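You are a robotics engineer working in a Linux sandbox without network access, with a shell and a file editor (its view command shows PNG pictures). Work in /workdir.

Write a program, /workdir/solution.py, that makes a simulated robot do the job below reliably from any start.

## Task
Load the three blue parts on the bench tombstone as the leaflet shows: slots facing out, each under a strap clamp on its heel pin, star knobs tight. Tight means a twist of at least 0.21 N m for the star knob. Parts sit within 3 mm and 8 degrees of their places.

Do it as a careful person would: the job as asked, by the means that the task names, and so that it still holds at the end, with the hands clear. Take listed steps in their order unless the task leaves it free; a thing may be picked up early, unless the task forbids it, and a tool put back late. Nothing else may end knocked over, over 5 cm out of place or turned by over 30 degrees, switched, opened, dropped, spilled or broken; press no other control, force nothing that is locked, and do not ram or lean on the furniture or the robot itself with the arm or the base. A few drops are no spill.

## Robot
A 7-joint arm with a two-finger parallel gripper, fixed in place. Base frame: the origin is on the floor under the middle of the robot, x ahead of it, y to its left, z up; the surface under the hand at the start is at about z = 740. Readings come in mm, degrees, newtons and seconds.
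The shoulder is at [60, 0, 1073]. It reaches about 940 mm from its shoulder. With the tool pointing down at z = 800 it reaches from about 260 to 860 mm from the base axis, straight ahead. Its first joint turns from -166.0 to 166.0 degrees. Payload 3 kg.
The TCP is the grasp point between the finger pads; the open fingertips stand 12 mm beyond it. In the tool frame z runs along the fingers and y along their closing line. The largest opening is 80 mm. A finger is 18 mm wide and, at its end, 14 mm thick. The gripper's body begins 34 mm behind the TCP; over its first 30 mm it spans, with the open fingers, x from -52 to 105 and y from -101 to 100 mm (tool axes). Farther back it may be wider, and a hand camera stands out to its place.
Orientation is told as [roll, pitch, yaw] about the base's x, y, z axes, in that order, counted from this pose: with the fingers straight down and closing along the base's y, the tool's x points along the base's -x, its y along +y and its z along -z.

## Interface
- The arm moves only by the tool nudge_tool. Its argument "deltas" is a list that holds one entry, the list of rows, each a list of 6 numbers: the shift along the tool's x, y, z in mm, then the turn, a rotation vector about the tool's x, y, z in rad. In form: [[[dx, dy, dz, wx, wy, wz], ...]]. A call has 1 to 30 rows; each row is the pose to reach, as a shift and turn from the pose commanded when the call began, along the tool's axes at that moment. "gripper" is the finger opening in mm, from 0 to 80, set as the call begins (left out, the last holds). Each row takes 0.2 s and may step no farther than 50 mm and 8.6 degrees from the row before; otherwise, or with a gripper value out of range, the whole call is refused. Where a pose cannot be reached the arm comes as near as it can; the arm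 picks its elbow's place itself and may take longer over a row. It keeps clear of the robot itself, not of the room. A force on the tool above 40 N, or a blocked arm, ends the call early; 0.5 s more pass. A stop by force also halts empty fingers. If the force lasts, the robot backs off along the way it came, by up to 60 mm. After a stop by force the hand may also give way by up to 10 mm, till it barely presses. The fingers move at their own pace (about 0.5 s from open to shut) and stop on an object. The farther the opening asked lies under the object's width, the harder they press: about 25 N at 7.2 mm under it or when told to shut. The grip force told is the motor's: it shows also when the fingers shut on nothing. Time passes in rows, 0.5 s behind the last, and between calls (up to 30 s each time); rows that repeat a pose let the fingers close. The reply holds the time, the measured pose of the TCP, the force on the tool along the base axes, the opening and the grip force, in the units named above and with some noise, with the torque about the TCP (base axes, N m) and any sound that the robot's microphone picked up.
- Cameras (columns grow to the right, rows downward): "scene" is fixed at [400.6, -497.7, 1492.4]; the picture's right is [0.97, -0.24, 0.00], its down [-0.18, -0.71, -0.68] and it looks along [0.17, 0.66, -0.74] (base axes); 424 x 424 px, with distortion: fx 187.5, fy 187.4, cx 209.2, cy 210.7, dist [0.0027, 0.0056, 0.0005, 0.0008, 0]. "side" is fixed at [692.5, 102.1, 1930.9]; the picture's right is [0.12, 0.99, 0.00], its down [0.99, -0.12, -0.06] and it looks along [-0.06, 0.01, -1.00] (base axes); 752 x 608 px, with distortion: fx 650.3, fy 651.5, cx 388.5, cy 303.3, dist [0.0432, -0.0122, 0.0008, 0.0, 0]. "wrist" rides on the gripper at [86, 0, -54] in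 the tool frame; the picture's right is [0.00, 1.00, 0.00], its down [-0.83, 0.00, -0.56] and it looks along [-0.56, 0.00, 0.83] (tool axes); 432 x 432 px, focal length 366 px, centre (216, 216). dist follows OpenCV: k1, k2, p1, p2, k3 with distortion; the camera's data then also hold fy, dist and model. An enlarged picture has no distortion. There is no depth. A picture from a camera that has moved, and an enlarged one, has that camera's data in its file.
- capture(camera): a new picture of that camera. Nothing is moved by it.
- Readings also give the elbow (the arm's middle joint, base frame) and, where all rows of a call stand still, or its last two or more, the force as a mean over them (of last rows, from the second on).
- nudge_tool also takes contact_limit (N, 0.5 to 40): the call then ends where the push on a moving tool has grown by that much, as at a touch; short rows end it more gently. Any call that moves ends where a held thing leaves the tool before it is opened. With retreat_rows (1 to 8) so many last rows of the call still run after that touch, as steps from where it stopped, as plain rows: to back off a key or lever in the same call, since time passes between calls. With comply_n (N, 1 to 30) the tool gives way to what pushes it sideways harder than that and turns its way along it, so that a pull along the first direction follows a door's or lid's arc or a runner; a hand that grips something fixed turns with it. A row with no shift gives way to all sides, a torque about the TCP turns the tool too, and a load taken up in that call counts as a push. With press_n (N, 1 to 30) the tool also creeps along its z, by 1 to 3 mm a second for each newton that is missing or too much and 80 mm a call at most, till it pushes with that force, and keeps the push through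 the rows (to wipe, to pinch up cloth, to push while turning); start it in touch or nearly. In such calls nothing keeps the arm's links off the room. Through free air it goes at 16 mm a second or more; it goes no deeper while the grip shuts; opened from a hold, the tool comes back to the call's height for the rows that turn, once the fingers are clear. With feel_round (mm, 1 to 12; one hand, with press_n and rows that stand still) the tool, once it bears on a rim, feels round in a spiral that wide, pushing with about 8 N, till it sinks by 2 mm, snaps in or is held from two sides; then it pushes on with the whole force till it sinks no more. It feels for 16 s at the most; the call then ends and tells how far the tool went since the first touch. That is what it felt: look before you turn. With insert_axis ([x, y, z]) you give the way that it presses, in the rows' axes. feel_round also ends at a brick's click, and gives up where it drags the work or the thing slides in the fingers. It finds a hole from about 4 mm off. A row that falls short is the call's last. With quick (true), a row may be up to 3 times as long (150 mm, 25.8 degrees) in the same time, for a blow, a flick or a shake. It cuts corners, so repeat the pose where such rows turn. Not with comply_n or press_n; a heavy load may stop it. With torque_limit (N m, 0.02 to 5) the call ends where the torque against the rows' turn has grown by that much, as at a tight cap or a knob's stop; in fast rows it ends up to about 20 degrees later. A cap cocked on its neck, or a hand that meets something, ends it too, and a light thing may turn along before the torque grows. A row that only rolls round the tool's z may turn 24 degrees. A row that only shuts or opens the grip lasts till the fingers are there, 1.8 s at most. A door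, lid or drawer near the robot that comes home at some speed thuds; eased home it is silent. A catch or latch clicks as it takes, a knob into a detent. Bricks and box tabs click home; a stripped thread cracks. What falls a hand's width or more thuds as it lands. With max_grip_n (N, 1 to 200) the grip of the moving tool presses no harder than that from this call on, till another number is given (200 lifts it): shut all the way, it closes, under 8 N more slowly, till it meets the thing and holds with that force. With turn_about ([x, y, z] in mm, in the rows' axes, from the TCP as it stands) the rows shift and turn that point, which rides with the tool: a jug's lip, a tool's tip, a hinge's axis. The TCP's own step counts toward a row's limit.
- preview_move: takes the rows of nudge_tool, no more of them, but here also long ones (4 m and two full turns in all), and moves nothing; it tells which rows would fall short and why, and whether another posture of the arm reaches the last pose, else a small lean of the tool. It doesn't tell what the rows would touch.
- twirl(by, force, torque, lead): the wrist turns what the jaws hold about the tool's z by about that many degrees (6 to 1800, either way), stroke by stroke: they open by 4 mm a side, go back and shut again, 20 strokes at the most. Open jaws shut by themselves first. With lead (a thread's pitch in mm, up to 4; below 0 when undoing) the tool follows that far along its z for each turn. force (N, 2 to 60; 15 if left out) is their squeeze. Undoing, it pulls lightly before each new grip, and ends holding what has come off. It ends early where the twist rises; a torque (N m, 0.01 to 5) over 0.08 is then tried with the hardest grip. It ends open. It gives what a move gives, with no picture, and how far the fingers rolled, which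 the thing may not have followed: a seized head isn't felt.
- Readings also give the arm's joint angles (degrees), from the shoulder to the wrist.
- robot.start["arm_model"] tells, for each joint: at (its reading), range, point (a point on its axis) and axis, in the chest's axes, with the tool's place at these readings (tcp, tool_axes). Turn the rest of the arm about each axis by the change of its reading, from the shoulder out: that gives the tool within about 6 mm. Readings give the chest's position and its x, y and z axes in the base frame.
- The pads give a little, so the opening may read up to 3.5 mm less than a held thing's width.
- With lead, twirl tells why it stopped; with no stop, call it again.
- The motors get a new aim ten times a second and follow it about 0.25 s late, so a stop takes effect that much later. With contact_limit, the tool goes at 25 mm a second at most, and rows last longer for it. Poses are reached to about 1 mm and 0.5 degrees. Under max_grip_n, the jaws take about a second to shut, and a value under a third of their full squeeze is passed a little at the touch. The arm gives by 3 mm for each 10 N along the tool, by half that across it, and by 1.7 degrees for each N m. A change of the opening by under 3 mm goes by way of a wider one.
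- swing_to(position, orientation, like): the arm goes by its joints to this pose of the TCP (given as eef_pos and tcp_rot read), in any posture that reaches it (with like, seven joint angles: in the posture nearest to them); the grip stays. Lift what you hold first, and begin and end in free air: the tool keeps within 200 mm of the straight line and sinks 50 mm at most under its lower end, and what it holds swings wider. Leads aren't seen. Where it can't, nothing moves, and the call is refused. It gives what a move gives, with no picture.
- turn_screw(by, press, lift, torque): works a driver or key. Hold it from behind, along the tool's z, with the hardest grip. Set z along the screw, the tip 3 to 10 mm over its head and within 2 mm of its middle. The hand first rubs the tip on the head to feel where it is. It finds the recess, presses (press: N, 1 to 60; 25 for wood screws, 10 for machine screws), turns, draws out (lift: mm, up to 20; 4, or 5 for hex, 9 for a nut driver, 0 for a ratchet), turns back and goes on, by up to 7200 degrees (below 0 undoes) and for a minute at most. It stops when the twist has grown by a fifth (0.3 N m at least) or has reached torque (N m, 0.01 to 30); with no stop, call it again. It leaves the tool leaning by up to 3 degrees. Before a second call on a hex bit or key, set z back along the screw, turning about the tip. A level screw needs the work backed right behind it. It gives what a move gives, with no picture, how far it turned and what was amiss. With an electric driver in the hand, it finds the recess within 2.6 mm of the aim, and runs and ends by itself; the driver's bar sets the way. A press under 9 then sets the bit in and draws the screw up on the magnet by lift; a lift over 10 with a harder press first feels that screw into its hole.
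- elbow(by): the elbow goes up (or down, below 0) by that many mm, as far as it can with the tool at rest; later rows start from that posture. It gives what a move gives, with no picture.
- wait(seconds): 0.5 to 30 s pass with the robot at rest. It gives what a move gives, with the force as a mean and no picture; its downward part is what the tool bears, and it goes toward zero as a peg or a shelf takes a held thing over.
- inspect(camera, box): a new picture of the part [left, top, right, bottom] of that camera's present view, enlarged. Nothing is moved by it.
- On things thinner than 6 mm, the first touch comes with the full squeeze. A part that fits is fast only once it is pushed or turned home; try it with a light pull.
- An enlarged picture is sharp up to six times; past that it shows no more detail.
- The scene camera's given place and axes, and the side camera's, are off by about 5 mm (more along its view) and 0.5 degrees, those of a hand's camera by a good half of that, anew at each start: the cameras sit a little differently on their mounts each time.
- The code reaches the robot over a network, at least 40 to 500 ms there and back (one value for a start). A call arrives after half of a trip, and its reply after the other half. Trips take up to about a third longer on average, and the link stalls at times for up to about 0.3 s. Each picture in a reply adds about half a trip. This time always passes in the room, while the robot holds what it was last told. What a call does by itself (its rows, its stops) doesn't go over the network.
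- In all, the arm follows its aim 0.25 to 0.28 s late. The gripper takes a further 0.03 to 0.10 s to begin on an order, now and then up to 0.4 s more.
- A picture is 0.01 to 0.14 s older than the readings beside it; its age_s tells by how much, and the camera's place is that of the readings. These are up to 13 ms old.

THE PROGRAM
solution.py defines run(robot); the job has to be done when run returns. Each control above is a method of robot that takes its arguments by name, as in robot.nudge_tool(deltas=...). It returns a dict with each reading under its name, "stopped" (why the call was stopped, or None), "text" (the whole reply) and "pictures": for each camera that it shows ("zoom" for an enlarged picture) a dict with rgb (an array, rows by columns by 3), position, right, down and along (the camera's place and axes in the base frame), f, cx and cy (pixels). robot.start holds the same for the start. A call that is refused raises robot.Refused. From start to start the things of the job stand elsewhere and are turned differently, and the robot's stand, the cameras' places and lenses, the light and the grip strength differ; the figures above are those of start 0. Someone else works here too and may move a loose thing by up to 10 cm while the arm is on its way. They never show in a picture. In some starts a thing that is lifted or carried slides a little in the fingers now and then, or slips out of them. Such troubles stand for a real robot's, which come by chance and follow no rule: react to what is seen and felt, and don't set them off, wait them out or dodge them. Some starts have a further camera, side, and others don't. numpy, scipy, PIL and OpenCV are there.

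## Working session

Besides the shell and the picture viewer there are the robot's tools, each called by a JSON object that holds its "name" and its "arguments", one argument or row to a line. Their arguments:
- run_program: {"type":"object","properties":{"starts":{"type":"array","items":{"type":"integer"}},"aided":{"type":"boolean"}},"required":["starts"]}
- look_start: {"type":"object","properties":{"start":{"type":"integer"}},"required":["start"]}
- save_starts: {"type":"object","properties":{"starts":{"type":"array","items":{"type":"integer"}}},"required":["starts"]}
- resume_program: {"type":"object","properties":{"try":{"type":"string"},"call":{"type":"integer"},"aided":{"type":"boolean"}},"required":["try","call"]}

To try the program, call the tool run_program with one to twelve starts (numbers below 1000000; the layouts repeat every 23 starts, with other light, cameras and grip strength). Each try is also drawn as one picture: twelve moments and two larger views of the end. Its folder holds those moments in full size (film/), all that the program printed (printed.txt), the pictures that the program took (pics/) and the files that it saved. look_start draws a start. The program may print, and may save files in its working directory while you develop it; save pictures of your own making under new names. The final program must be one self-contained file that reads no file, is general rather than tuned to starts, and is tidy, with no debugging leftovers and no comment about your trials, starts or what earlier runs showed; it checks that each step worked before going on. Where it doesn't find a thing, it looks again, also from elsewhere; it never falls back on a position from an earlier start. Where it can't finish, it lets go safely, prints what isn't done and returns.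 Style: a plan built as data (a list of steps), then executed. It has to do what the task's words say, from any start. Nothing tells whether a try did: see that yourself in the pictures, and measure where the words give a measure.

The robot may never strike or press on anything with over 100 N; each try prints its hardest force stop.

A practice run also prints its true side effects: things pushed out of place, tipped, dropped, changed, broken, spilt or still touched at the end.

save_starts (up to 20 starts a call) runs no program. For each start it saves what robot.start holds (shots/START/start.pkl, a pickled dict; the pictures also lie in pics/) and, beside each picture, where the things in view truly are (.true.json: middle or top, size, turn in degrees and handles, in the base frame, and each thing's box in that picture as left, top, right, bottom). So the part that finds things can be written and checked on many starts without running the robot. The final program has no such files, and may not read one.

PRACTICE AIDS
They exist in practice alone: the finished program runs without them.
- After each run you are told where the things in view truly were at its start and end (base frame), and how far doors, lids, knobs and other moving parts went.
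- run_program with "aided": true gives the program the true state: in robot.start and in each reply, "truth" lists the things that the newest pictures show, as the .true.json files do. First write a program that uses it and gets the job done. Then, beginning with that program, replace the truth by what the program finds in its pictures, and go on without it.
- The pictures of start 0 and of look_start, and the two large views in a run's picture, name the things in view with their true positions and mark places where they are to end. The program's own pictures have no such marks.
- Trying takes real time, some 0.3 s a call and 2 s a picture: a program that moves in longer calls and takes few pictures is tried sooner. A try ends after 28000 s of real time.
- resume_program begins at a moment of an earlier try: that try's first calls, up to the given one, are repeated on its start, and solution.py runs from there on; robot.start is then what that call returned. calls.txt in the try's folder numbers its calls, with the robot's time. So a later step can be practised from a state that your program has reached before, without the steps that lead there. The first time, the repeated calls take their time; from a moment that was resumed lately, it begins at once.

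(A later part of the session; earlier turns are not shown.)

```bash
cd /workdir && cp solution.py final_042.py && sed -n 1,700p solution.py
```

```text
"""Load three blue parts on the bench tombstone: parts, heel pins, strap clamps, star knobs.

PLAN, near the end of this file, lists the steps, and Job carries them out with the help of
  Eyes     which finds everything with the wrist camera, by fitting known shapes to its pictures,
  Planner  which chooses grasps, regrasps and drags,
  Pilot    which finds ways through free air,
  Hands    which takes things and fits them, and
  Wrist    which tightens the knobs.

Lengths are in mm and angles in degrees. A pose is a 4 x 4 matrix.
"""
from dataclasses import dataclass
from functools import partial
from itertools import product

import cv2
import numpy as np
from scipy.ndimage import map_coordinates
from scipy.spatial.transform import Rotation


class Trouble(Exception):
    """Something did not go as planned; the caller may look again and retry."""


class Hopeless(Trouble):
    """Trouble that another try will hardly mend."""


# ---------------------------------------------------------------- poses and boxes

X, Y, Z = np.eye(3)


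def pose(rotation=None, position=(0, 0, 0)):
    T = np.eye(4)
    if rotation is not None:
        T[:3, :3] = rotation
    T[:3, 3] = position
    return T


def shift(*position):
    return pose(None, np.ravel(position))


def turn(axis, degrees=1.0):
    return pose(Rotation.from_rotvec(np.radians(degrees) * np.asarray(axis, float)).as_matrix())


def inverse(T):
    return np.linalg.inv(T)


def moved(T, points):
    return np.asarray(points, float) @ T[:3, :3].T + T[:3, 3]


def turned_in_place(T, rotation):
    """T turned about its own origin by a rotation given in the outer frame."""
    return pose(rotation[:3, :3] @ T[:3, :3], T[:3, 3])


def rotation_vector(R):
    return Rotation.from_matrix(R[..., :3, :3]).as_rotvec(degrees=True)


def unit(v):
    return v / np.maximum(np.linalg.norm(v, axis=-1, keepdims=True), 1e-9)


def angle_between(a, b):
    return np.degrees(np.arccos(np.clip(np.sum(unit(a) * unit(b), -1), -1, 1)))


def heading(v):
    return np.degrees(np.arctan2(v[1], v[0]))


def distance(A, B):
    return float(np.linalg.norm(A[:3, 3] - B[:3, 3]))


def between(A, B, share):
    rotation = turn(rotation_vector(B[:3, :3] @ A[:3, :3].T), share)
    return shift(share * (B[:3, 3] - A[:3, 3])) @ turned_in_place(A, rotation)


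CORNERS = np.array([[x, y, z] for x in (-1, 1) for y in (-1, 1) for z in (-1, 1)], float)


class Boxes:
    """Oriented boxes: frames (..., n, 4, 4) and half sizes (n, 3)."""

    def __init__(self, frames=np.zeros((0, 4, 4)), halves=np.zeros((0, 3))):
        self.frames, self.halves = frames, halves

    @staticmethod
    def spanning(*spans):
        """Boxes from rows of (x0, x1, y0, y1, z0, z1)."""
        spans = np.array(spans, float).reshape(-1, 3, 2)
        return Boxes(np.array([shift(s.mean(1)) for s in spans]), np.abs(spans[..., 1] - spans[..., 0]) / 2)

    def __add__(self, other):
        return Boxes(np.concatenate([self.frames, other.frames], -3), np.concatenate([self.halves, other.halves]))

    def __getitem__(self, index):
        return Boxes(self.frames[..., index, :, :], self.halves[index])

    def at(self, T):
        return Boxes(T[..., None, :, :] @ self.frames, self.halves)

    def grown(self, margin):
        return Boxes(self.frames, self.halves + margin)

    def corners(self):
        local = CORNERS * self.halves[:, None]
        return local @ np.swapaxes(self.frames[..., :3, :3], -1, -2) + self.frames[..., None, :3, 3]

    def distances(self, points):
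        """From each point to the nearest box."""
        result = np.full(points.shape[:-1], np.inf)
        for frame, half in zip(self.frames, self.halves):
            outside = np.maximum(np.abs((points - frame[:3, 3]) @ frame[:3, :3]) - half, 0)
            result = np.minimum(result, np.linalg.norm(outside, axis=-1))
        return result

    def gaps(self, others, enough=40.0):
        """For each box, a lower bound of its distance to the nearest of the others."""
        frames = self.frames.reshape(-1, 4, 4)
        halves = np.broadcast_to(self.halves, self.frames.shape[:-2] + (3,)).reshape(-1, 3)
        result = np.full(len(frames), float(enough))
        for frame, half in zip(others.frames, others.halves):
            offset = (frames[:, :3, 3] - frame[:3, 3]) @ frame[:3, :3]
            outside = np.linalg.norm(np.maximum(np.abs(offset) - half, 0), axis=1)
            near = np.flatnonzero(outside - np.linalg.norm(halves, axis=1) < result)
            if not len(near):
                continue
            own = np.swapaxes(frames[near, :3, :3], 1, 2) @ frame[:3, :3]
            crossed = unit(np.cross(own[:, :, None], np.eye(3)).reshape(-1, 9, 3) + 1e-6 * Z)
            axes = np.concatenate([np.broadcast_to(np.eye(3), own.shape), own, crossed], 1)
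            apart = np.abs(axes @ offset[near, :, None])[..., 0] - np.abs(axes) @ half
            apart -= (np.abs(axes @ np.swapaxes(own, 1, 2)) @ halves[near, :, None])[..., 0]
            result[near] = np.minimum(result[near], apart.max(1))
        return result.reshape(self.frames.shape[:-2])

    def entries(self, origin, targets):
        """Where the lines from origin (0) through the targets (1) first enter a box."""
        if not len(self.halves):
            return np.full(len(targets), np.inf)
        axes = self.frames[:, :3, :3]
        start = (origin - self.frames[:, None, :3, 3]) @ axes
        way = (targets - origin) @ axes + 1e-9
        low, high = (-self.halves[:, None] - start) / way, (self.halves[:, None] - start) / way
        enter, leave = np.minimum(low, high).max(2), np.maximum(low, high).min(2)
        return np.where((enter < leave) & (enter > 0), enter, np.inf).min(0)


def ring(radius, z, count=24):
    angles = np.linspace(0, 2 * np.pi, count, endpoint=False)
    return np.c_[radius * np.cos(angles), radius * np.sin(angles), np.full(count, z)]


def lathe(*profile):
    return np.vstack([ring(radius, z) for radius, z in profile])


def bevelled(boxes, bevel):
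    return list(np.concatenate([boxes.grown(-bevel * (1 - axis)).corners() for axis in np.eye(3)], 1))


def extruded(half_width, *profile):
    return np.array([[x, y, z] for y in (-half_width, half_width) for x, z in profile], float)


# ---------------------------------------------------------------- the hand

DOWN = pose(np.diag([-1.0, 1.0, -1.0]))
CAMERA_MOUNT = pose(np.array([[0, 1, 0], [-0.8272, 0, -0.5619], [-0.5619, 0, 0.8272]]).T, (86, 0, -54))
CAMERA_PITCH = 34.2
FINGERTIP = 12.0
FULL_OPENING = 80.0
HAND_BODY = (Boxes.spanning((-21, 21, -101, 101, -50, -34), (-32, 32, -104, 104, -126, -50),
                            (-52, -20, -17, 17, -77, -37), (30, 80, -6, 6, -96, -60),
                            (-46, 46, -46, 46, -265, -100), (-45, 45, -102, -40, -148, -102))
             + Boxes.spanning((-13, 13, -14, 14, -24, -1)).at(CAMERA_MOUNT))


def fingers(opening):
    spans = []
    for side in (-1, 1):
        inner = side * opening / 2
        spans += [(-9.5, 9.5, inner, inner + side * 14, -12, FINGERTIP),
                  (-10.5, 10.5, inner + side * 5, inner + side * 26, -36, -12)]
    return Boxes.spanning(*spans)


# ---------------------------------------------------------------- the bench
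# The bench frame has its origin on the table under the middle of the tombstone's
# loading face; x runs into the tombstone and z up.

TABLE_HEIGHT = 740.0
STATION_NAMES = {0.0: "middle", 90.0: "left", -90.0: "right"}    # by their y
STATIONS = tuple(STATION_NAMES)
BLOCK_TOP, LEDGE_TOP, DOWEL_TOP, STUD_TOP = 147.0, 58.0, 74.0, 186.0
DOWEL_X, STUD_X, HOLE_X = -14.7, 15.8, 45.8

BLOCK = Boxes.spanning((0, 65.6, -134.4, 134.4, 0, BLOCK_TOP))
LEDGE = Boxes.spanning((-36, 0, -134.4, 134.4, 0, LEDGE_TOP))
PLATE = Boxes.spanning((-61, 89.6, -150.6, 150.6, 0, 38))
PALLET = Boxes.spanning((-80, 100, -174.8, 174.8, 0, 20))
RACKS = Boxes.spanning((-80.4, 100, -251.3, -219.6, 0, 21.5), (-84, 143, 256, 344, 0, 12))
PEGS = Boxes.spanning(*[(x - 6, x + 6, 294, 306, 12, 26) for x in (-40, 30, 100)])
DOWELS = Boxes.spanning(*[(DOWEL_X - 6, DOWEL_X + 6, y - 6, y + 6, LEDGE_TOP, DOWEL_TOP) for y in STATIONS])
STUDS = Boxes.spanning(*[(STUD_X - 4, STUD_X + 4, y - 4, y + 4, BLOCK_TOP, STUD_TOP) for y in STATIONS])
SCREW_HEADS = Boxes.spanning((-56, -45, -141, 141, 38, 42))
FIXTURE = BLOCK + LEDGE + PLATE + PALLET + RACKS
TABLE = Boxes.spanning((-380, 440, -615, 615, -60, 0))

# The leaflet's frame: x runs up the slanted board from the middle of its foot.
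LEAFLET = Boxes.spanning((-4, 308, -220, 220, -130, 7))
LEAFLET_SLOPE = 60.0
# Its large drawings: from and to along x, from and to along y, darkness.
LEAFLET_DRAWINGS = [(35, 105, -195, -57, 1.0), (30, 70, -42, 91, 1.0), (70, 110, -15, 70, 1.0),
                    (30, 80, 110, 192, 0.5), (117, 141, 104, 128, 1.0),
                    *[(164, 210, y - 42, y + 42, 0.5) for y in (-150, -50, 50, 150)]]


# ---------------------------------------------------------------- the arm

def tool_pose(reading):
    rotation = Rotation.from_euler("xyz", reading["tcp_rot"], degrees=True).as_matrix()
    return pose(rotation @ DOWN[:3, :3], reading["eef_pos"])


class Kinematics:
    """The arm's joints and links, for many postures at once."""

    JOINT_MARGIN = 4.0
    STRAIGHTEST_ELBOW = 36.0
    # Along the sixth axis, back along the fifth, radius.
    WRIST_BALLS = np.array([(-16, 0, 51), (18, 0, 51), (50, 0, 51), (82, 0, 50), (85, 50, 42), (85, 100, 38),
                            (75, 150, 38), (40, 200, 55), (0, 240, 62), (0, 300, 62), (0, 360, 62)], float)

    def __init__(self, start):
        model = start["arm_model"]
        chest = pose(np.array(start["chest axes"]).T, start["chest position"])
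        self.rest = np.array(model["at"])
        self.points = moved(chest, model["point"])
        self.axes = unit(np.array(model["axis"]) @ chest[:3, :3].T)
        self.tool = chest @ pose(np.array(model["tool_axes"]).T, model["tcp"])
        self.shoulder = self.points[1]
        self.low, self.high = (np.array(model["range"]) + [self.JOINT_MARGIN, -self.JOINT_MARGIN]).T
        self.low[3] = self.STRAIGHTEST_ELBOW
        self.declined = []

    def forward(self, joints):
        """Tool poses, and each joint's point and axis, for postures (n, 7)."""
        T = np.tile(np.eye(4), (len(joints), 1, 1))
        points, axes = [], []
        for point, axis, angles in zip(self.points, self.axes, np.radians(joints - self.rest).T):
            points.append(T[:, :3, :3] @ point + T[:, :3, 3])
            axes.append(T[:, :3, :3] @ axis)
            step = np.tile(np.eye(4), (len(joints), 1, 1))
            step[:, :3, :3] = Rotation.from_rotvec(angles[:, None] * axis).as_matrix()
            step[:, :3, 3] = point - step[:, :3, :3] @ point
            T = T @ step
        return T @ self.tool, np.stack(points, 1), np.stack(axes, 1)

    def solve(self, tools, seeds=None):
        """Postures for tool poses (n, 4, 4), elbow up or near the seeds, and which are reached."""
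        if seeds is None:
            bearing = heading((tools[:, :3, 3] - self.shoulder).T)
            upright = tools[:, :3, 1] - tools[:, :3, 2] * (tools[:, 2, 1] / (tools[:, 2, 2] - 1))[:, None]
            roll = bearing - heading(upright.T) + 90
            middle = (self.low[6] + self.high[6]) / 2
            joints = np.tile([0.0, 25, 0, 100, 0, 55, 0], (len(tools), 1))
            joints[:, 0], joints[:, 6] = bearing, (roll - middle + 180) % 360 - 180 + middle
            rounds, centring = 36, 24
        else:
            joints = np.array(np.broadcast_to(seeds, (len(tools), 7)), float)
            rounds, centring = 14, 0
        for count in range(rounds):
            now, points, axes = self.forward(joints)
            error = np.c_[(tools[:, :3, 3] - now[:, :3, 3]) / 300,
                          np.radians(rotation_vector(tools @ inverse(now)))]
            rates = np.concatenate([np.cross(axes, now[:, None, :3, 3] - points) / 300, axes], 2)
            rates[(joints <= self.low) | (joints >= self.high)] *= 0.15
            spread = rates @ np.linalg.inv(np.swapaxes(rates, 1, 2) @ rates + 1e-4 * np.eye(6))
            wish = np.zeros_like(joints)
            wish[:, 2] = -0.3 * np.radians(joints[:, 2]) * (count < centring)
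            step = wish + (spread @ (error - (wish[:, None] @ rates)[:, 0])[..., None])[..., 0]
            step *= np.minimum(1, 0.35 / (np.abs(step).max(1, keepdims=True) + 1e-9))
            joints = np.clip(joints + np.degrees(step), self.low, self.high)
        return joints, np.abs(error).max(1) < 1e-3

    def refusals(self, joints):
        """For each posture, how often the arm has declined one like it."""
        return sum(np.abs(joints - posture).max(-1) < 35 for posture in self.declined)

    def strain(self, joints):
        """A cost for postures that are near a joint's limit, twisted in the upper arm, or like declined ones."""
        slack = np.minimum(joints - self.low, self.high - joints).min(1)
        twist = np.maximum(np.abs(joints[:, 2]) - 45, 0)
        return 0.05 * np.maximum(15 - slack, 0) + 0.03 * twist + 3 * self.refusals(joints)

    def link_gaps(self, joints, obstacles):
        """How far the wrist and the forearm, taken as rows of balls, stay from the obstacles."""
        _, points, axes = self.forward(joints)
        aside, back, radius = self.WRIST_BALLS.T
        centres = points[:, 5, None] + aside[:, None] * axes[:, 5, None] - back[:, None] * axes[:, 4, None]
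        offset = points[:, 6] - points[:, 5]
        bridge = points[:, 5] + (offset - axes[:, 6] * np.sum(offset * axes[:, 6], 1, keepdims=True)) / 2
        return np.minimum((obstacles.distances(centres) - radius).min(1), obstacles.distances(bridge) - 48)


class Arm:
    """The robot's controls, in terms of tool poses."""

    def __init__(self, robot):
        self.robot = robot
        self.kinematics = Kinematics(robot.start)
        self.note(robot.start)
        self.aim = self.tool

    def note(self, reading):
        self.reading = reading
        self.tool = tool_pose(reading)
        self.joints = np.array(reading["joint angles"])
        self.opening = reading["gripper_width"]
        self.stopped = reading["stopped"]

    def swing(self, tool, joints=None):
        """Go through free air by the joints, which lands more exactly than a nudge; tell whether it could."""
        angles = Rotation.from_matrix(tool[:3, :3] @ DOWN[:3, :3]).as_euler("xyz", degrees=True)
        like = self.joints if joints is None else joints
        try:
            self.note(self.robot.swing_to(position=tool[:3, 3].tolist(), orientation=angles.tolist(),
                                          like=like.tolist()))
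        except self.robot.Refused:
            return False
        self.aim = self.tool if self.stopped else tool
        if self.stopped:
            raise Trouble(f"the arm was stopped on its way ({self.stopped})")
        return True

    def line(self, tool, step=30.0, turn_step=5.0, rest=0, **options):
< truncated lines 348-416 >
...f project(self, points):
        local = self.local(points)
        return self.centre + self.focal * local[..., :2] / np.maximum(local[..., 2:], 1)

    def rays(self, pixels):
        flat = (np.asarray(pixels, float) - self.centre) / self.focal
        return np.concatenate([flat, np.ones_like(flat[..., :1])], -1) @ self.frame[:3, :3].T

    def scale(self, point):
        """Pixels per mm at a point."""
        return self.focal / max(self.local(point)[2], 1)

    def shows(self, pixels, border=2):
        return np.all((pixels > border) & (pixels < self.size - border), -1)

    def sees(self, points, boxes):
        """Which points are in the picture with none of the boxes or fingers before them."""
        seen = self.shows(self.project(points))
        seen[seen] = (boxes + self.hand).entries(self.eye, points[seen]) > 0.995
        return seen

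    def tint(self, colour):
        """How much of a colour each pixel holds, counted from the bare table's brightness."""
        if colour not in self.tints:
            smooth = cv2.GaussianBlur(self.rgb, (0, 0), 0.6) / self.camera.white
            self.tints[colour] = smooth @ COLOURS[colour].astype(np.float32) / np.percentile(smooth.mean(2), 75)
        return self.tints[colour]

    def brightness(self):
        return 0.07 - self.tint("dark")

    def purity(self, colour):
        """About 1 where a pixel is of a colour, in light or in shade, and 0 where it isn't."""
        if colour not in self.purities:
            grey = self.brightness()
            if colour == "dark":
                width = int(45 * self.focal / self.range)
                around = cv2.morphologyEx(grey, cv2.MORPH_CLOSE, np.ones((width, width)))
                coloured = np.maximum.reduce([self.tint(other) for other in ("blue", "gold", "red")])
                self.purities[colour] = 1.6 * (1 - grey / around) - 2 * np.maximum(coloured / grey - 0.15, 0)
            else:
                self.purities[colour] = self.tint(colour) / grey
        return self.purities[colour]

    def border(self, colour, pixels, normals, reach):
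        """How far along each normal a patch of a colour ends, and whether it does end there."""
        purity = self.purity(colour)
        image = self.tint(colour) if colour == "dark" else np.clip(purity, 0, 1.1)
        miss, height = self.edges(image, pixels, normals, reach)
        sides = pixels + (miss + np.array([[-2.5], [2.5]]))[..., None] * normals
        inner, outer = self.sample(purity, sides)
        if colour != "dark":
            # Blur lets the brighter side of an edge spill over the darker one.
            miss += 0.6 * np.diff(np.log(self.sample(self.brightness(), sides)), axis=0)[0]
        return miss, (height > 0.03) & (inner > np.maximum(outer, 0) + 0.25)

    def sample(self, image, pixels):
        return map_coordinates(image, [pixels[..., 1] - 0.5, pixels[..., 0] - 0.5], order=1, mode="nearest")

    def edges(self, image, pixels, normals, reach, either_way=False):
        """How far along each normal the image falls most steeply, and by how much."""
        step = max(0.5, reach / 10)
        offsets = np.arange(-np.ceil(reach / step) - 2, np.ceil(reach / step) + 3) * step
        line = pixels[:, None] + offsets[:, None] * normals[:, None]
        aside = normals[:, None, ::-1] * [1, -1]
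        profile = self.sample(image, line + aside * np.array([-1, 0, 1])[:, None, None, None]).mean(0)
        fall = profile[:, :-2] - profile[:, 2:]
        if either_way:
            fall = np.abs(fall)
        peaks = (fall[:, 1:-1] >= fall[:, :-2]) & (fall[:, 1:-1] >= fall[:, 2:])
        best = np.argmax(peaks * fall[:, 1:-1] / (1 + (offsets[2:-2] / reach) ** 2), 1) + 1
        rows = np.arange(len(best))
        before, peak, after = fall[rows, best - 1], fall[rows, best], fall[rows, best + 1]
        fine = np.clip(0.5 * (before - after) / np.minimum(before - 2 * peak + after, -1e-6), -1, 1)
        height = np.where(peaks[rows, best - 1], peak + 0.5 * (before + after), 0)
        return offsets[best + 1] + step * fine, height

    def rates(self, points, normals):
        """How far each point's image moves along its normal per mm that the point moves."""
        local = self.local(points)
        across = np.c_[normals, -np.sum(normals * local[:, :2], 1) / local[:, 2]]
        return self.focal / local[:, 2:] * across @ self.frame[:3, :3].T

    def outline(self, pieces, spacing):
        """Points on the outline of a body made of convex pieces, and the outward normals."""
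        hulls = []
        for piece in pieces:
            flat = self.project(piece)
            order = cv2.convexHull(flat.astype(np.float32), returnPoints=False).ravel()
            if len(order) > 2:
                sides = np.roll(flat[order], -1, 0) - flat[order]
                hulls.append((piece[order], flat[order], unit(sides[:, ::-1] * [1, -1]), np.linalg.norm(sides, axis=1)))
        points, normals = [np.zeros((0, 3))], [np.zeros((0, 2))]
        for hull in hulls:
            corners, _, outward, lengths = hull
            ends = np.cumsum(lengths)
            along = np.arange(0.5, min(ends[-1] / spacing, 150)) * max(spacing, ends[-1] / 150)
            side = np.minimum(np.searchsorted(ends, along), len(ends) - 1)
            share = (ends[side] - along) / np.maximum(lengths[side], 1e-6)
            found = corners[(side + 1) % len(corners)] * (1 - share[:, None]) + corners[side] * share[:, None]
            beyond = self.project(found) + 0.3 * outward[side]
            free = np.ones(len(found), bool)
            for other in hulls:
                if other is not hull:
                    free &= (beyond @ other[2].T - np.sum(other[1] * other[2], 1)).max(1) > 0
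            points.append(found[free])
            normals.append(outward[side][free])
        return np.vstack(points), np.vstack(normals)

    def silhouette(self, pieces):
        mask = np.zeros(self.rgb.shape[:2], np.uint8)
        for piece in pieces:
            if self.local(piece)[:, 2].min() > 5:
                hull = cv2.convexHull((self.project(piece) - 0.5).astype(np.float32))
                cv2.fillConvexPoly(mask, np.round(hull * 8).astype(np.int32), 1, shift=3)
        return mask


class Camera:
    """The wrist camera. Its told pose is a little off, both on its mount and in the room."""

    def __init__(self, arm):
        self.arm = arm
        first = arm.robot.start["pictures"]["wrist"]
        self.focal, self.size = first["f"], first["rgb"].shape[0]
        self.correction = np.eye(4)
        self.bias = np.zeros(6)
        self.white = np.ones(3)
        self.misreadings = []

    def take(self, point=None, span=None):
        """A picture; with a point, one enlarged to about that many mm round it."""
        box = range_ = None
        if point is not None:
            local = moved(inverse(self.arm.tool @ CAMERA_MOUNT @ self.correction), point)
            range_ = local[2]
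            half = int(max(self.focal * span / range_, self.size / 5) / 2)
            if half < 0.42 * self.size:
                middle = np.clip(self.size / 2 + self.focal * local[:2] / local[2], half, self.size - half)
                box = np.r_[middle - half, middle + half].astype(int).tolist()
        if box:
            picture = self.arm.robot.inspect(camera="wrist", box=box)["pictures"]["zoom"]
        else:
            picture = self.arm.robot.capture(camera="wrist")["pictures"]["wrist"]
        view = View(self, picture, self.arm.opening, range_)
        expected = self.arm.tool @ CAMERA_MOUNT
        self.misreadings.append(np.r_[(expected - view.told)[:3, 3], rotation_vector(expected @ inverse(view.told))])
        return view

    def balance(self, views):
        """Take the room's bias from the tool's readings, and white from the grey bench."""
        self.bias = np.mean(self.misreadings, 0)
        pixels = np.vstack([view.rgb[::4, ::4].reshape(-1, 3) for view in views])
        grey = pixels.mean(1)
        bright = pixels[grey > np.percentile(grey, 50)]
        self.white = np.median(bright / bright.mean(1, keepdims=True), 0)
        for view in views:
            view.tints, view.purities = {}, {}
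            view.place()


# ---------------------------------------------------------------- finding the tombstone

def guess_bench(view):
    """Match the plan of the tombstone's dark plates with a picture taken from above."""
    cell, cells, half = 5.0, 200, 72
    ray = view.rays(view.centre)
    level = TABLE_HEIGHT + 18
    corner = view.eye + ray * (level - view.eye[2]) / ray[2] - [cell * cells / 2, cell * cells / 2, 0]
    grid = corner + cell * np.stack([*np.meshgrid(np.arange(cells), np.arange(cells)), np.zeros((cells, cells))], -1)
    seen = view.sees(grid, Boxes())
    plan = (np.clip(view.sample(view.tint("dark"), view.project(grid)) * 4 + 2.7, -1, 1) * seen).astype(np.float32)

    pattern = np.zeros((2 * half + 1, 2 * half + 1), np.float32)
    hidden = Boxes.spanning((-10, 125, -160, 160, 0, 0))
    for boxes, value in ((PALLET.grown(18), -1), (PALLET, 1), (PLATE, -1), (LEDGE, 1), (hidden, 0)):
        for corners in boxes.corners():
            low, high = (np.round(c[:2] / cell).astype(int) + half for c in (corners.min(0), corners.max(0)))
            pattern[low[1]:high[1], low[0]:high[0]] = value
    best = (-np.inf, None)
    for yaw in range(-180, 180, 3):
        turned = cv2.warpAffine(pattern, cv2.getRotationMatrix2D((half, half), -yaw, 1), pattern.shape)
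        match = cv2.filter2D(plan, -1, turned, borderType=cv2.BORDER_CONSTANT) / np.abs(pattern).sum()
        _, score, _, (column, row) = cv2.minMaxLoc(match)
        if score > best[0]:
            best = (score, shift(*grid[row, column, :2], TABLE_HEIGHT) @ turn(Z, yaw))
    return best


def fixture_marks():
    """Points on the tombstone's sharp edges, outward directions, and which are rims of dark discs."""
    marks = []
    for box, count in ((BLOCK, 24), (PLATE, 10)):
        top = box.corners()[0][[1, 5, 7, 3]]
        for start, end in zip(top, np.roll(top, -1, 0)):
            shares = np.linspace(0.05, 0.95, count if start[0] == end[0] else count // 2)
            marks += [[*(start + s * (end - start)), *unit(np.cross(end - start, Z)), 0] for s in shares]
    holes = [(HOLE_X, y, BLOCK_TOP, 5.7, 20) for y in STATIONS]
    screw_heads = [(-50.2, y, 40.9, 5.3, 10) for y in (-135, -45, 45, 135)]
    for x, y, z, radius, count in holes + screw_heads:
        marks += [[*(out * radius + [x, y, z]), *out, 1] for out in ring(1, 0, count)]
    marks = np.array(marks)
    return marks[:, :3], marks[:, 3:6], marks[:, 6] > 0


def fit_bench(views, bench, reaches, calibrate=False):
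    """Fit the bench's pose, and if asked the camera's mount, to the tombstone's edges.

    Returns the pose and the share of the expected edges that were found."""
    camera = views[0].camera
    marks, outward, disc = fixture_marks()
    for reach in reaches:
        rows, misses, weights = [], [], []
        for view in views:
            dark = view.tint("dark")
            points = moved(bench, marks)
            along = unit(view.project(moved(bench, marks + 0.1 * np.cross(Z, outward))) - view.project(points))
            normals = along[:, ::-1] * [-1, 1]
            groups = [(points[disc], normals[disc], False, 1.0), (points[~disc], normals[~disc], True, 0.7),
                      (*view.outline(PALLET.at(bench).corners(), 12), False, 0.3)]
            for points, normals, either_way, trust in groups:
                seen = view.sees(points, FIXTURE.grown(-0.6).at(bench))
                points, normals = points[seen], normals[seen]
                if not len(points):
                    continue
                miss, height = view.edges(dark, view.project(points), normals, reach, either_way)
                rates = view.rates(points, normals)
                own = -rates @ view.frame[:3, :3]
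                spin = np.cross(points - bench[:3, 3], rates)[:, 2:]
                rows.append(np.c_[rates, np.radians(spin), own, np.radians(np.cross(view.local(points), own))])
                misses.append(miss)
                weights.append(trust * (height > 0.05))
        if not rows:
            return bench, 0.0
        rows, misses, weights = np.vstack(rows), np.concatenate(misses), np.concatenate(weights)
        stiffness = np.diag([1e-3, 1e-3, 0.02, 1e-3] + [0.02 if calibrate else 1e9] * 6)
        change = np.zeros(10)
        for _ in range(4):
            weighted = rows.T * weights / (1 + ((misses - rows @ change) / (reach / 4)) ** 2)
            change = np.linalg.solve(weighted @ rows + stiffness, weighted @ misses)
        bench = shift(change[:3]) @ bench @ turn(Z, change[3])
        camera.correction = camera.correction @ shift(change[4:7]) @ turn(change[7:])
        for view in views:
            view.place()
    return bench, float(np.mean((weights > 0) & (np.abs(misses - rows @ change) < 1)))


def find_leaflet(views, bench):
    """Match the leaflet's large drawings with pictures of the back of the bench."""
    cell = 8.0
    up, along = np.meshgrid(np.arange(14, 230, cell), np.arange(-480, 480, cell), indexing="ij")
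    grid = np.stack([up, along, np.zeros_like(up)], -1)
    own = np.abs(along[0]) < 208
    pattern = np.zeros(up.shape, np.float32)
    for u0, u1, v0, v1, shade in LEAFLET_DRAWINGS:
        pattern[(up > u0) & (up < u1) & (along > v0) & (along < v1)] = shade
    best = (-np.inf, None)
    for x in range(150, 310, 6):
        for yaw in range(-16, 17, 2):
            board = bench @ shift(x, -170, 0) @ turn(Z, yaw) @ turn(Y, -LEAFLET_SLOPE)
            pixels = [view.project(moved(board, grid)) for view in views]
            seen = np.array([view.shows(p) for view, p in zip(views, pixels)])
            shades = np.array([view.sample(view.tint("dark"), p) + 1 for view, p in zip(views, pixels)])
            plan = (np.sum(shades * seen, 0) / (seen.sum(0) + 0.5)).astype(np.float32)
            match = cv2.matchTemplate(plan, pattern[:, own], cv2.TM_CCOEFF_NORMED)[0]
            if match.max() > best[0]:
                best = (match.max(), board @ shift(0, (np.argmax(match) - np.argmax(own)) * cell, 0))
    return best


# ---------------------------------------------------------------- the loose things
# A thing's frame has its origin at the foot of its hole or shank, and the bench's axes once it is in place.

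@dataclass(eq=False)
class Kind:
    """The shape of one kind of thing, and where on the tombstone it belongs."""
    name: str
    colour: str
    pieces: list        # convex pieces, for its outline
    boxes: Boxes        # for keeping clear of it
    rests: list         # (rotation, turn after which it looks the same) for each way that it can lie
    seat: tuple         # x and z of its place in the bench frame
    depth: float        # how far it slides, on its dowel or stud or in its hole, to get there

    def __post_init__(self):
```

{"name": "run_program", "arguments": {
  "starts": [276,277,278,279,280,281,282,283,284,285,286,287]
}}

```text
start 276: the program ran to its end; ended at 1470 s after 486 calls; force stops 0; side effects: none; picture: runs/042_start276/film.png
truly, at the start (base frame, mm): blue part middle [780.0, 286.0, 792.0], turned -103.0 degrees; heel pin middle [759.0, -91.0, 757.0], turned -56.0 degrees; strap clamp middle [505.0, 1.0, 748.0], turned 7.0 degrees; blue part middle [611.0, 483.0, 792.0], turned -86.0 degrees; heel pin middle [541.0, -400.0, 757.0], turned 15.0 degrees; strap clamp middle [404.0, -79.0, 748.0], turned -110.0 degrees; blue part middle [658.0, 397.0, 804.0], turned 86.0 degrees; heel pin middle [724.0, -172.0, 757.0], turned 29.0 degrees; strap clamp middle [755.0, -279.0, 748.0], turned 22.0 degrees; star knob middle [820.0, -163.0, 750.0], turned -80.0 degrees; star knob middle [831.0, -280.0, 750.0], turned -17.0 degrees; star knob middle [448.0, -176.0, 750.0], turned -90.0 degrees
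truly, at the end (base frame, mm): blue part middle [636.0, 20.0, 850.0], turned -90.0 degrees; heel pin middle [696.0, 20.0, 889.0], turned 50.0 degrees; strap clamp middle [666.0, 20.0, 910.0], turned -90.0 degrees; blue part middle [636.0, 200.0, 850.0], turned -90.0 degrees; heel pin middle [696.0, 200.0, 889.0], turned 42.0 degrees; strap clamp middle [668.0, 200.0, 910.0], turned -90.0 degrees; blue part middle [636.0, 110.0, 850.0], turned -90.0 degrees; heel pin middle [696.0, 110.0, 889.0], turned -51.0 degrees; strap clamp middle [666.0, 110.0, 910.0], turned -90.0 degrees; star knob middle [666.0, 200.0, 928.0], turned 18.0 degrees; star knob middle [666.0, 20.0, 928.0], turned -104.0 degrees; star knob middle [666.0, 110.0, 928.0], turned -45.0 degrees
load star knob at the middle station: the arm was stopped on its way (the held thing left the tool; the commanded pose is now the measured one)
The tombstone is loaded and the knobs are tight.

start 277: the program ran to its end; ended at 2275 s after 791 calls; force stops 0; side effects: none; picture: runs/042_start277/film.png
truly, at the start (base frame, mm): blue part middle [879.0, 345.0, 792.0], turned 102.0 degrees; heel pin middle [850.0, -321.0, 757.0], turned 117.0 degrees; strap clamp middle [490.0, -83.0, 748.0], turned 6.0 degrees; blue part middle [616.0, 387.0, 804.0], turned -31.0 degrees; heel pin middle [600.0, -103.0, 757.0], turned -148.0 degrees; strap clamp middle [753.0, -315.0, 748.0], turned 7.0 degrees; blue part middle [707.0, 449.0, 804.0], turned 122.0 degrees; heel pin middle [539.0, 29.0, 757.0], turned -158.0 degrees; strap clamp middle [648.0, -216.0, 748.0], turned -116.0 degrees; star knob middle [744.0, -229.0, 750.0], turned -24.0 degrees; star knob middle [816.0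, 96.0, 750.0], turned -130.0 degrees; star knob middle [567.0, -346.0, 750.0], turned -49.0 degrees
truly, at the end (base frame, mm): blue part middle [685.0, 20.0, 850.0], turned -90.0 degrees; heel pin middle [746.0, 20.0, 889.0], turned -4.0 degrees; strap clamp middle [716.0, 200.0, 910.0], turned -90.0 degrees; blue part middle [685.0, 200.0, 850.0], turned -90.0 degrees; heel pin middle [746.0, 200.0, 889.0], turned -144.0 degrees; strap clamp middle [717.0, 110.0, 910.0], turned -90.0 degrees; blue part middle [685.0, 110.0, 850.0], turned -90.0 degrees; heel pin middle [746.0, 110.0, 889.0], turned -148.0 degrees; strap clamp middle [716.0, 20.0, 910.0], turned -90.0 degrees; star knob middle [716.0, 110.0, 928.0], turned 22.0 degrees; star knob middle [716.0, 200.0, 928.0], turned 80.0 degrees; star knob middle [716.0, 20.0, 928.0], turned 81.0 degrees
load heel pin at the right station: the heel pin is not where it was
load heel pin at the right station: the arm was stopped on its way (the held thing left the tool; the commanded pose is now the measured one)
The tombstone is loaded and the knobs are tight.

start 278: the program ran to its end; ended at 1576 s after 548 calls; force stops 0; side effects: none; picture: runs/042_start278/film.png
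truly, at the start (base frame, mm): blue part middle [726.0, -372.0, 792.0], turned 159.0 degrees; heel pin middle [481.0, -160.0, 757.0], turned 31.0 degrees; strap clamp middle [200.0, -617.0, 748.0], turned -85.0 degrees; blue part middle [732.0, -177.0, 792.0], turned -44.0 degrees; heel pin middle [424.0, -718.0, 757.0], turned 101.0 degrees; strap clamp middle [175.0, -497.0, 748.0], turned 52.0 degrees; blue part middle [775.0, -234.0, 792.0], turned 122.0 degrees; heel pin middle [663.0, -354.0, 757.0], turned 97.0 degrees; strap clamp middle [338.0, -619.0, 748.0], turned -145.0 degrees; star knob middle [249.0, -677.0, 750.0], turned -38.0 degrees; star knob middle [463.0, -608.0, 750.0], turned -69.0 degrees; star knob middle [615.0, -420.0, 750.0], turned 38.0 degrees
truly, at the end (base frame, mm): blue part middle [464.0, -365.0, 850.0], turned 45.0 degrees; heel pin middle [570.0, -343.0, 889.0], turned -4.0 degrees; strap clamp middle [550.0, -323.0, 910.0], turned -135.0 degrees; blue part middle [591.0, -237.0, 850.0], turned -135.0 degrees; heel pin middle [634.0, -280.0, 889.0], turned -83.0 degrees; strap clamp middle [486.0, -387.0, 910.0], turned -135.0 degrees; blue part middle [527.0, -301.0, 850.0], turned -135.0 degrees; heel pin middle [506.0, -407.0, 889.0], turned 106.0 degrees; strap clamp middle [613.0, -259.0, 910.0], turned -135.0 degrees; star knob middle [612.0, -259.0, 928.0], turned -30.0 degrees; star knob middle [549.0, -322.0, 928.0], turned 93.0 degrees; star knob middle [485.0, -386.0, 928.0], turned 28.0 degrees
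load blue part at the right station: the arm was stopped on its way (the held thing left the tool; the commanded pose is now the measured one)
The tombstone is loaded and the knobs are tight.

start 279: the program ran to its end; ended at 1481 s after 464 calls; force stops 0; side effects: none; picture: runs/042_start279/film.png
truly, at the start (base frame, mm): blue part middle [666.0, 388.0, 792.0], turned 1.0 degrees; heel pin middle [497.0, -427.0, 757.0], turned -110.0 degrees; strap clamp middle [688.0, -345.0, 748.0], turned 48.0 degrees; blue part middle [650.0, 203.0, 792.0], turned 5.0 degrees; heel pin middle [526.0, -159.0, 757.0], turned 118.0 degrees; strap clamp middle [459.0, -28.0, 748.0], turned 34.0 degrees; blue part middle [478.0, 299.0, 766.0], turned -76.0 degrees; heel pin middle [767.0, 55.0, 757.0], turned -63.0 degrees; strap clamp middle [735.0, -461.0, 748.0], turned 80.0 degrees; star knob middle [782.0, -244.0, 750.0], turned 122.0 degrees; star knob middle [499.0, -224.0, 750.0], turned 97.0 degrees; star knob middle [611.0, -184.0, 750.0], turned -133.0 degrees
truly, at the end (base frame, mm): blue part middle [636.0, 10.0, 850.0], turned -90.0 degrees; heel pin middle [696.0, 10.0, 889.0], turned 157.0 degrees; strap clamp middle [668.0, 10.0, 910.0], turned -90.0 degrees; blue part middle [635.0, 100.0, 850.0], turned -90.0 degrees; heel pin middle [696.0, 100.0, 889.0], turned 155.0 degrees; strap clamp middle [667.0, 100.0, 910.0], turned -90.0 degrees; blue part middle [636.0, -80.0, 850.0], turned 90.0 degrees; heel pin middle [696.0, -80.0, 889.0], turned -83.0 degrees; strap clamp middle [666.0, -80.0, 910.0], turned -90.0 degrees; star knob middle [666.0, 100.0, 928.0], turned 138.0 degrees; star knob middle [666.0, 10.0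, 928.0], turned 154.0 degrees; star knob middle [666.0, -80.0, 928.0], turned -101.0 degrees
load blue part at the right station: the blue part is not where it was
The tombstone is loaded and the knobs are tight.

start 280: the program ran to its end; ended at 1378 s after 511 calls; force stops 0; side effects: none; picture: runs/042_start280/film.png
truly, at the start (base frame, mm): blue part middle [753.0, 539.0, 766.0], turned 80.0 degrees; heel pin middle [744.0, -93.0, 757.0], turned -112.0 degrees; strap clamp middle [534.0, 151.0, 748.0], turned -25.0 degrees; blue part middle [514.0, 238.0, 792.0], turned -55.0 degrees; heel pin middle [773.0, -284.0, 757.0], turned 163.0 degrees; strap clamp middle [496.0, 21.0, 748.0], turned 147.0 degrees; blue part middle [828.0, 369.0, 792.0], turned 33.0 degrees; heel pin middle [814.0, 61.0, 757.0], turned 30.0 degrees; strap clamp middle [495.0, -316.0, 748.0], turned -26.0 degrees; star knob middle [814.0, -189.0, 750.0], turned 120.0 degrees; star knob middle [795.0, 1.0, 750.0], turned 51.0 degrees; star knob middle [705.0, -160.0, 750.0], turned 52.0 degrees
truly, at the end (base frame, mm): blue part middle [636.0, 20.0, 850.0], turned 90.0 degrees; heel pin middle [696.0, 20.0, 889.0], turned 153.0 degrees; strap clamp middle [668.0, 20.0, 910.0], turned -90.0 degrees; blue part middle [635.0, 110.0, 850.0], turned -90.0 degrees; heel pin middle [696.0, 110.0, 889.0], turned 118.0 degrees; strap clamp middle [667.0, 200.0, 910.0], turned -90.0 degrees; blue part middle [636.0, 200.0, 850.0], turned -90.0 degrees; heel pin middle [696.0, 200.0, 889.0], turned -154.0 degrees; strap clamp middle [667.0, 110.0, 910.0], turned -90.0 degrees; star knob middle [666.0, 200.0, 928.0], turned -104.0 degrees; star knob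 middle [666.0, 110.0, 928.0], turned 74.0 degrees; star knob middle [666.0, 20.0, 928.0], turned -109.0 degrees
The tombstone is loaded and the knobs are tight.

start 281: the program ran to its end; ended at 1681 s after 523 calls; force stops 0; side effects: none; picture: runs/042_start281/film.png
truly, at the start (base frame, mm): blue part middle [504.0, 333.0, 792.0], turned -63.0 degrees; heel pin middle [628.0, -245.0, 757.0], turned 104.0 degrees; strap clamp middle [709.0, -472.0, 748.0], turned -24.0 degrees; blue part middle [534.0, 122.0, 792.0], turned -47.0 degrees; heel pin middle [692.0, -138.0, 757.0], turned -175.0 degrees; strap clamp middle [658.0, -298.0, 748.0], turned 105.0 degrees; blue part middle [582.0, 300.0, 792.0], turned -179.0 degrees; heel pin middle [735.0, -275.0, 757.0], turned -7.0 degrees; strap clamp middle [790.0, -75.0, 748.0], turned 163.0 degrees; star knob middle [407.0, -170.0, 750.0], turned -55.0 degrees; star knob middle [627.0, -425.0, 750.0], turned -12.0 degrees; star knob middle [772.0, -164.0, 750.0], turned -6.0 degrees
truly, at the end (base frame, mm): blue part middle [635.0, 60.0, 850.0], turned -90.0 degrees; heel pin middle [696.0, 60.0, 889.0], turned -20.0 degrees; strap clamp middle [668.0, 150.0, 910.0], turned -90.0 degrees; blue part middle [636.0, -30.0, 850.0], turned -90.0 degrees; heel pin middle [696.0, -30.0, 889.0], turned 70.0 degrees; strap clamp middle [668.0, 60.0, 910.0], turned -90.0 degrees; blue part middle [636.0, 150.0, 850.0], turned -90.0 degrees; heel pin middle [696.0, 150.0, 889.0], turned -123.0 degrees; strap clamp middle [667.0, -30.0, 910.0], turned -90.0 degrees; star knob middle [666.0, 150.0, 928.0], turned 22.0 degrees; star knob middle [666.0, 60.0, 928.0], turned 23.0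 degrees; star knob middle [666.0, -30.0, 928.0], turned 23.0 degrees
The tombstone is loaded and the knobs are tight.

start 282: the program ran to its end; ended at 1579 s after 595 calls; force stops 0; side effects: none; picture: runs/042_start282/film.png
truly, at the start (base frame, mm): blue part middle [867.0, 374.0, 754.0], turned 108.0 degrees; heel pin middle [513.0, -359.0, 757.0], turned 166.0 degrees; strap clamp middle [634.0, -337.0, 748.0], turned -161.0 degrees; blue part middle [686.0, 445.0, 754.0], turned -1.0 degrees; heel pin middle [813.0, -264.0, 757.0], turned 69.0 degrees; strap clamp middle [523.0, -263.0, 748.0], turned 143.0 degrees; blue part middle [813.0, 61.0, 792.0], turned 168.0 degrees; heel pin middle [585.0, -422.0, 757.0], turned -179.0 degrees; strap clamp middle [421.0, -322.0, 748.0], turned -132.0 degrees; star knob middle [634.0, -530.0, 750.0], turned -27.0 degrees; star knob middle [759.0, -334.0, 750.0], turned -43.0 degrees; star knob middle [719.0, -422.0, 750.0], turned 51.0 degrees
truly, at the end (base frame, mm): blue part middle [636.0, -80.0, 850.0], turned 90.0 degrees; heel pin middle [696.0, 10.0, 889.0], turned 91.0 degrees; strap clamp middle [668.0, -81.0, 910.0], turned -90.0 degrees; blue part middle [636.0, 100.0, 850.0], turned -90.0 degrees; heel pin middle [696.0, -80.0, 889.0], turned 18.0 degrees; strap clamp middle [667.0, 100.0, 910.0], turned -90.0 degrees; blue part middle [636.0, 10.0, 850.0], turned -90.0 degrees; heel pin middle [696.0, 100.0, 889.0], turned -163.0 degrees; strap clamp middle [667.0, 10.0, 910.0], turned -90.0 degrees; star knob middle [666.0, 100.0, 928.0], turned 75.0 degrees; star knob middle [666.0, 10.0, 928.0], turned -163.0 degrees; star knob middle [666.0, -80.0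, 928.0], turned 136.0 degrees
load blue part at the left station: the arm was stopped on its way (the held thing left the tool; the commanded pose is now the measured one)
load strap clamp at the right station: the strap clamp did not come up well
The tombstone is loaded and the knobs are tight.

start 283: the program ran to its end; ended at 1555 s after 501 calls; force stops 0; side effects: none; picture: runs/042_start283/film.png
truly, at the start (base frame, mm): blue part middle [680.0, 261.0, 804.0], turned -18.0 degrees; heel pin middle [613.0, -533.0, 757.0], turned 25.0 degrees; strap clamp middle [703.0, -390.0, 748.0], turned 47.0 degrees; blue part middle [518.0, 40.0, 792.0], turned -138.0 degrees; heel pin middle [810.0, -236.0, 757.0], turned -142.0 degrees; strap clamp middle [449.0, -177.0, 748.0], turned 22.0 degrees; blue part middle [805.0, 95.0, 792.0], turned 144.0 degrees; heel pin middle [675.0, -553.0, 757.0], turned -118.0 degrees; strap clamp middle [790.0, -465.0, 748.0], turned -83.0 degrees; star knob middle [539.0, -384.0, 750.0], turned 52.0 degrees; star knob middle [645.0, -480.0, 750.0], turned -78.0 degrees; star knob middle [802.0, -403.0, 750.0], turned 89.0 degrees
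truly, at the end (base frame, mm): blue part middle [636.0, -130.0, 850.0], turned -90.0 degrees; heel pin middle [696.0, -40.0, 889.0], turned 162.0 degrees; strap clamp middle [667.0, -40.0, 910.0], turned -90.0 degrees; blue part middle [636.0, 50.0, 850.0], turned -90.0 degrees; heel pin middle [696.0, -130.0, 889.0], turned -59.0 degrees; strap clamp middle [667.0, 51.0, 910.0], turned -90.0 degrees; blue part middle [636.0, -40.0, 850.0], turned -90.0 degrees; heel pin middle [696.0, 50.0, 889.0], turned 89.0 degrees; strap clamp middle [667.0, -130.0, 910.0], turned -90.0 degrees; star knob middle [666.0, -40.0, 928.0], turned 151.0 degrees; star knob middle [666.0, 50.0, 928.0], turned 29.0 degrees; star knob middle [666.0, -130.0, 928.0], turned -153.0 degrees
The tombstone is loaded and the knobs are tight.

start 284: the program ran to its end; ended at 1416 s after 567 calls; force stops 0; side effects: none; picture: runs/042_start284/film.png
truly, at the start (base frame, mm): blue part middle [727.0, -120.0, 792.0], turned 38.0 degrees; heel pin middle [795.0, -344.0, 757.0], turned -93.0 degrees; strap clamp middle [541.0, -584.0, 748.0], turned 57.0 degrees; blue part middle [862.0, -37.0, 792.0], turned -71.0 degrees; heel pin middle [580.0, -552.0, 757.0], turned -65.0 degrees; strap clamp middle [359.0, -582.0, 748.0], turned 38.0 degrees; blue part middle [730.0, -8.0, 792.0], turned -48.0 degrees; heel pin middle [749.0, -370.0, 757.0], turned 53.0 degrees; strap clamp middle [358.0, -464.0, 748.0], turned 175.0 degrees; star knob middle [682.0, -459.0, 750.0], turned 94.0 degrees; star knob middle [322.0, -719.0, 750.0], turned 101.0 degrees; star knob middle [336.0, -347.0, 750.0], turned -76.0 degrees
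truly, at the end (base frame, mm): blue part middle [598.0, -301.0, 850.0], turned -135.0 degrees; heel pin middle [641.0, -344.0, 889.0], turned -3.0 degrees; strap clamp middle [684.0, -259.0, 910.0], turned -135.0 degrees; blue part middle [662.0, -237.0, 850.0], turned -135.0 degrees; heel pin middle [705.0, -280.0, 889.0], turned -158.0 degrees; strap clamp middle [621.0, -323.0, 910.0], turned -135.0 degrees; blue part middle [534.0, -364.0, 850.0], turned -135.0 degrees; heel pin middle [577.0, -407.0, 889.0], turned 26.0 degrees; strap clamp middle [557.0, -386.0, 910.0], turned -135.0 degrees; star knob middle [556.0, -386.0, 928.0], turned 41.0 degrees; star knob middle [619.0, -322.0, 928.0], turned 102.0 degrees; star knob middle [683.0, -259.0, 928.0], turned 43.0 degrees
load star knob at the right station: the star knob did not come up well
The tombstone is loaded and the knobs are tight.

start 285: the program ran to its end; ended at 1342 s after 469 calls; force stops 0; side effects: none; picture: runs/042_start285/film.png
truly, at the start (base frame, mm): blue part middle [776.0, 348.0, 792.0], turned 127.0 degrees; heel pin middle [750.0, -520.0, 757.0], turned -50.0 degrees; strap clamp middle [470.0, -236.0, 748.0], turned 34.0 degrees; blue part middle [481.0, 98.0, 792.0], turned -155.0 degrees; heel pin middle [626.0, -255.0, 757.0], turned -108.0 degrees; strap clamp middle [481.0, -529.0, 748.0], turned -27.0 degrees; blue part middle [558.0, 279.0, 804.0], turned -49.0 degrees; heel pin middle [795.0, 142.0, 757.0], turned 31.0 degrees; strap clamp middle [539.0, -330.0, 748.0], turned 95.0 degrees; star knob middle [734.0, -211.0, 750.0], turned 139.0 degrees; star knob middle [730.0, -97.0, 750.0], turned -127.0 degrees; star knob middle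 [674.0, -317.0, 750.0], turned -67.0 degrees
truly, at the end (base frame, mm): blue part middle [585.0, -80.0, 850.0], turned -90.0 degrees; heel pin middle [646.0, -80.0, 889.0], turned 134.0 degrees; strap clamp middle [617.0, 10.0, 910.0], turned -90.0 degrees; blue part middle [585.0, 10.0, 850.0], turned -90.0 degrees; heel pin middle [646.0, 100.0, 889.0], turned -28.0 degrees; strap clamp middle [618.0, 100.0, 910.0], turned -90.0 degrees; blue part middle [585.0, 100.0, 850.0], turned -90.0 degrees; heel pin middle [646.0, 10.0, 889.0], turned -34.0 degrees; strap clamp middle [616.0, -80.0, 910.0], turned -90.0 degrees; star knob middle [616.0, 100.0, 928.0], turned 73.0 degrees; star knob middle [616.0, -80.0, 928.0], turned -162.0 degrees; star knob middle [616.0, 10.0, 928.0], turned 13.0 degrees
load heel pin at the left station: the heel pin is not where it was
The tombstone is loaded and the knobs are tight.

start 286: the program ran to its end; ended at 477 s after 207 calls; force stops 0; side effects: none; picture: runs/042_start286/film.png
truly, at the start (base frame, mm): blue part middle [556.0, 488.0, 792.0], turned 27.0 degrees; heel pin middle [721.0, -169.0, 757.0], turned -30.0 degrees; strap clamp middle [544.0, 92.0, 748.0], turned -170.0 degrees; blue part middle [789.0, 277.0, 792.0], turned 52.0 degrees; heel pin middle [419.0, -197.0, 757.0], turned 93.0 degrees; strap clamp middle [676.0, -271.0, 748.0], turned -61.0 degrees; blue part middle [863.0, 333.0, 766.0], turned 162.0 degrees; heel pin middle [729.0, -84.0, 757.0], turned -113.0 degrees; strap clamp middle [646.0, -437.0, 748.0], turned 95.0 degrees; star knob middle [814.0, 77.0, 750.0], turned 137.0 degrees; star knob middle [841.0, -285.0, 750.0], turned 56.0 degrees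; star knob middle [810.0, -58.0, 750.0], turned 43.0 degrees
truly, at the end (base frame, mm): blue part middle [636.0, 110.0, 850.0], turned -90.0 degrees; heel pin middle [721.0, -169.0, 757.0], turned -30.0 degrees; strap clamp middle [544.0, 92.0, 748.0], turned -170.0 degrees; blue part middle [636.0, 200.0, 850.0], turned -90.0 degrees; heel pin middle [419.0, -197.0, 757.0], turned 93.0 degrees; strap clamp middle [676.0, -271.0, 748.0], turned -61.0 degrees; blue part middle [940.0, 291.0, 766.0], turned 94.0 degrees; heel pin middle [729.0, -84.0, 757.0], turned -113.0 degrees; strap clamp middle [646.0, -437.0, 748.0], turned 95.0 degrees; star knob middle [814.0, 77.0, 750.0], turned 137.0 degrees; star knob middle [841.0, -285.0, 750.0], turned 56.0 degrees; star knob middle [810.0, -58.0, 750.0], turned 43.0 degrees
load blue part at the right station: the blue part is not where it was
load blue part at the right station: the blue part cannot be reached
load blue part at the right station: the blue part cannot be reached
load blue part at the right station: the blue part cannot be reached
load blue part at the right station: the blue part cannot be reached
load blue part at the right station: the blue part cannot be reached
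load blue part at the right station: the blue part cannot be reached
load blue part at the right station: the blue part cannot be reached
load blue part at the right station: the blue part cannot be reached
load blue part at the right station: the blue part cannot be reached
load blue part at the right station: the blue part cannot be reached
load blue part at the right station: the blue part cannot be reached
Not done: load blue part at the right station; inspect blue part; clear; load heel pin at the middle station; load heel pin at the left station; load heel pin at the right station; inspect heel pin; load strap clamp at the middle station; load strap clamp at the left station; load strap clamp at the right station; inspect strap clamp; load star knob at the middle station; tighten star knob at the middle station; load star knob at the left station; tighten star knob at the left station; load star knob at the right station; tighten star knob at the right station; inspect star knob

start 287: the program ran to its end; ended at 1511 s after 474 calls; force stops 0; side effects: none; picture: runs/042_start287/film.png
truly, at the start (base frame, mm): blue part middle [612.0, 301.0, 804.0], turned 99.0 degrees; heel pin middle [423.0, -238.0, 757.0], turned -179.0 degrees; strap clamp middle [477.0, -539.0, 748.0], turned -51.0 degrees; blue part middle [783.0, 192.0, 792.0], turned -107.0 degrees; heel pin middle [734.0, -22.0, 757.0], turned -71.0 degrees; strap clamp middle [532.0, -416.0, 748.0], turned -109.0 degrees; blue part middle [736.0, 375.0, 754.0], turned 4.0 degrees; heel pin middle [812.0, 24.0, 757.0], turned 1.0 degrees; strap clamp middle [734.0, -382.0, 748.0], turned 7.0 degrees; star knob middle [611.0, -232.0, 750.0], turned -127.0 degrees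; star knob middle [398.0, -143.0, 750.0], turned 171.0 degrees; star knob middle [496.0, -178.0, 750.0], turned 98.0 degrees
truly, at the end (base frame, mm): blue part middle [586.0, -40.0, 850.0], turned -90.0 degrees; heel pin middle [646.0, -40.0, 889.0], turned 79.0 degrees; strap clamp middle [616.0, -129.0, 910.0], turned -90.0 degrees; blue part middle [585.0, 50.0, 850.0], turned -90.0 degrees; heel pin middle [646.0, -130.0, 889.0], turned 82.0 degrees; strap clamp middle [617.0, -39.0, 910.0], turned -90.0 degrees; blue part middle [585.0, -130.0, 850.0], turned 90.0 degrees; heel pin middle [646.0, 50.0, 889.0], turned 30.0 degrees; strap clamp middle [616.0, 50.0, 910.0], turned -90.0 degrees; star knob middle [616.0, -40.0, 928.0], turned 134.0 degrees; star knob middle [616.0, -130.0, 928.0], turned -42.0 degrees; star knob middle [616.0, 50.0, 928.0], turned -103.0 degrees
The tombstone is loaded and the knobs are tight.
```

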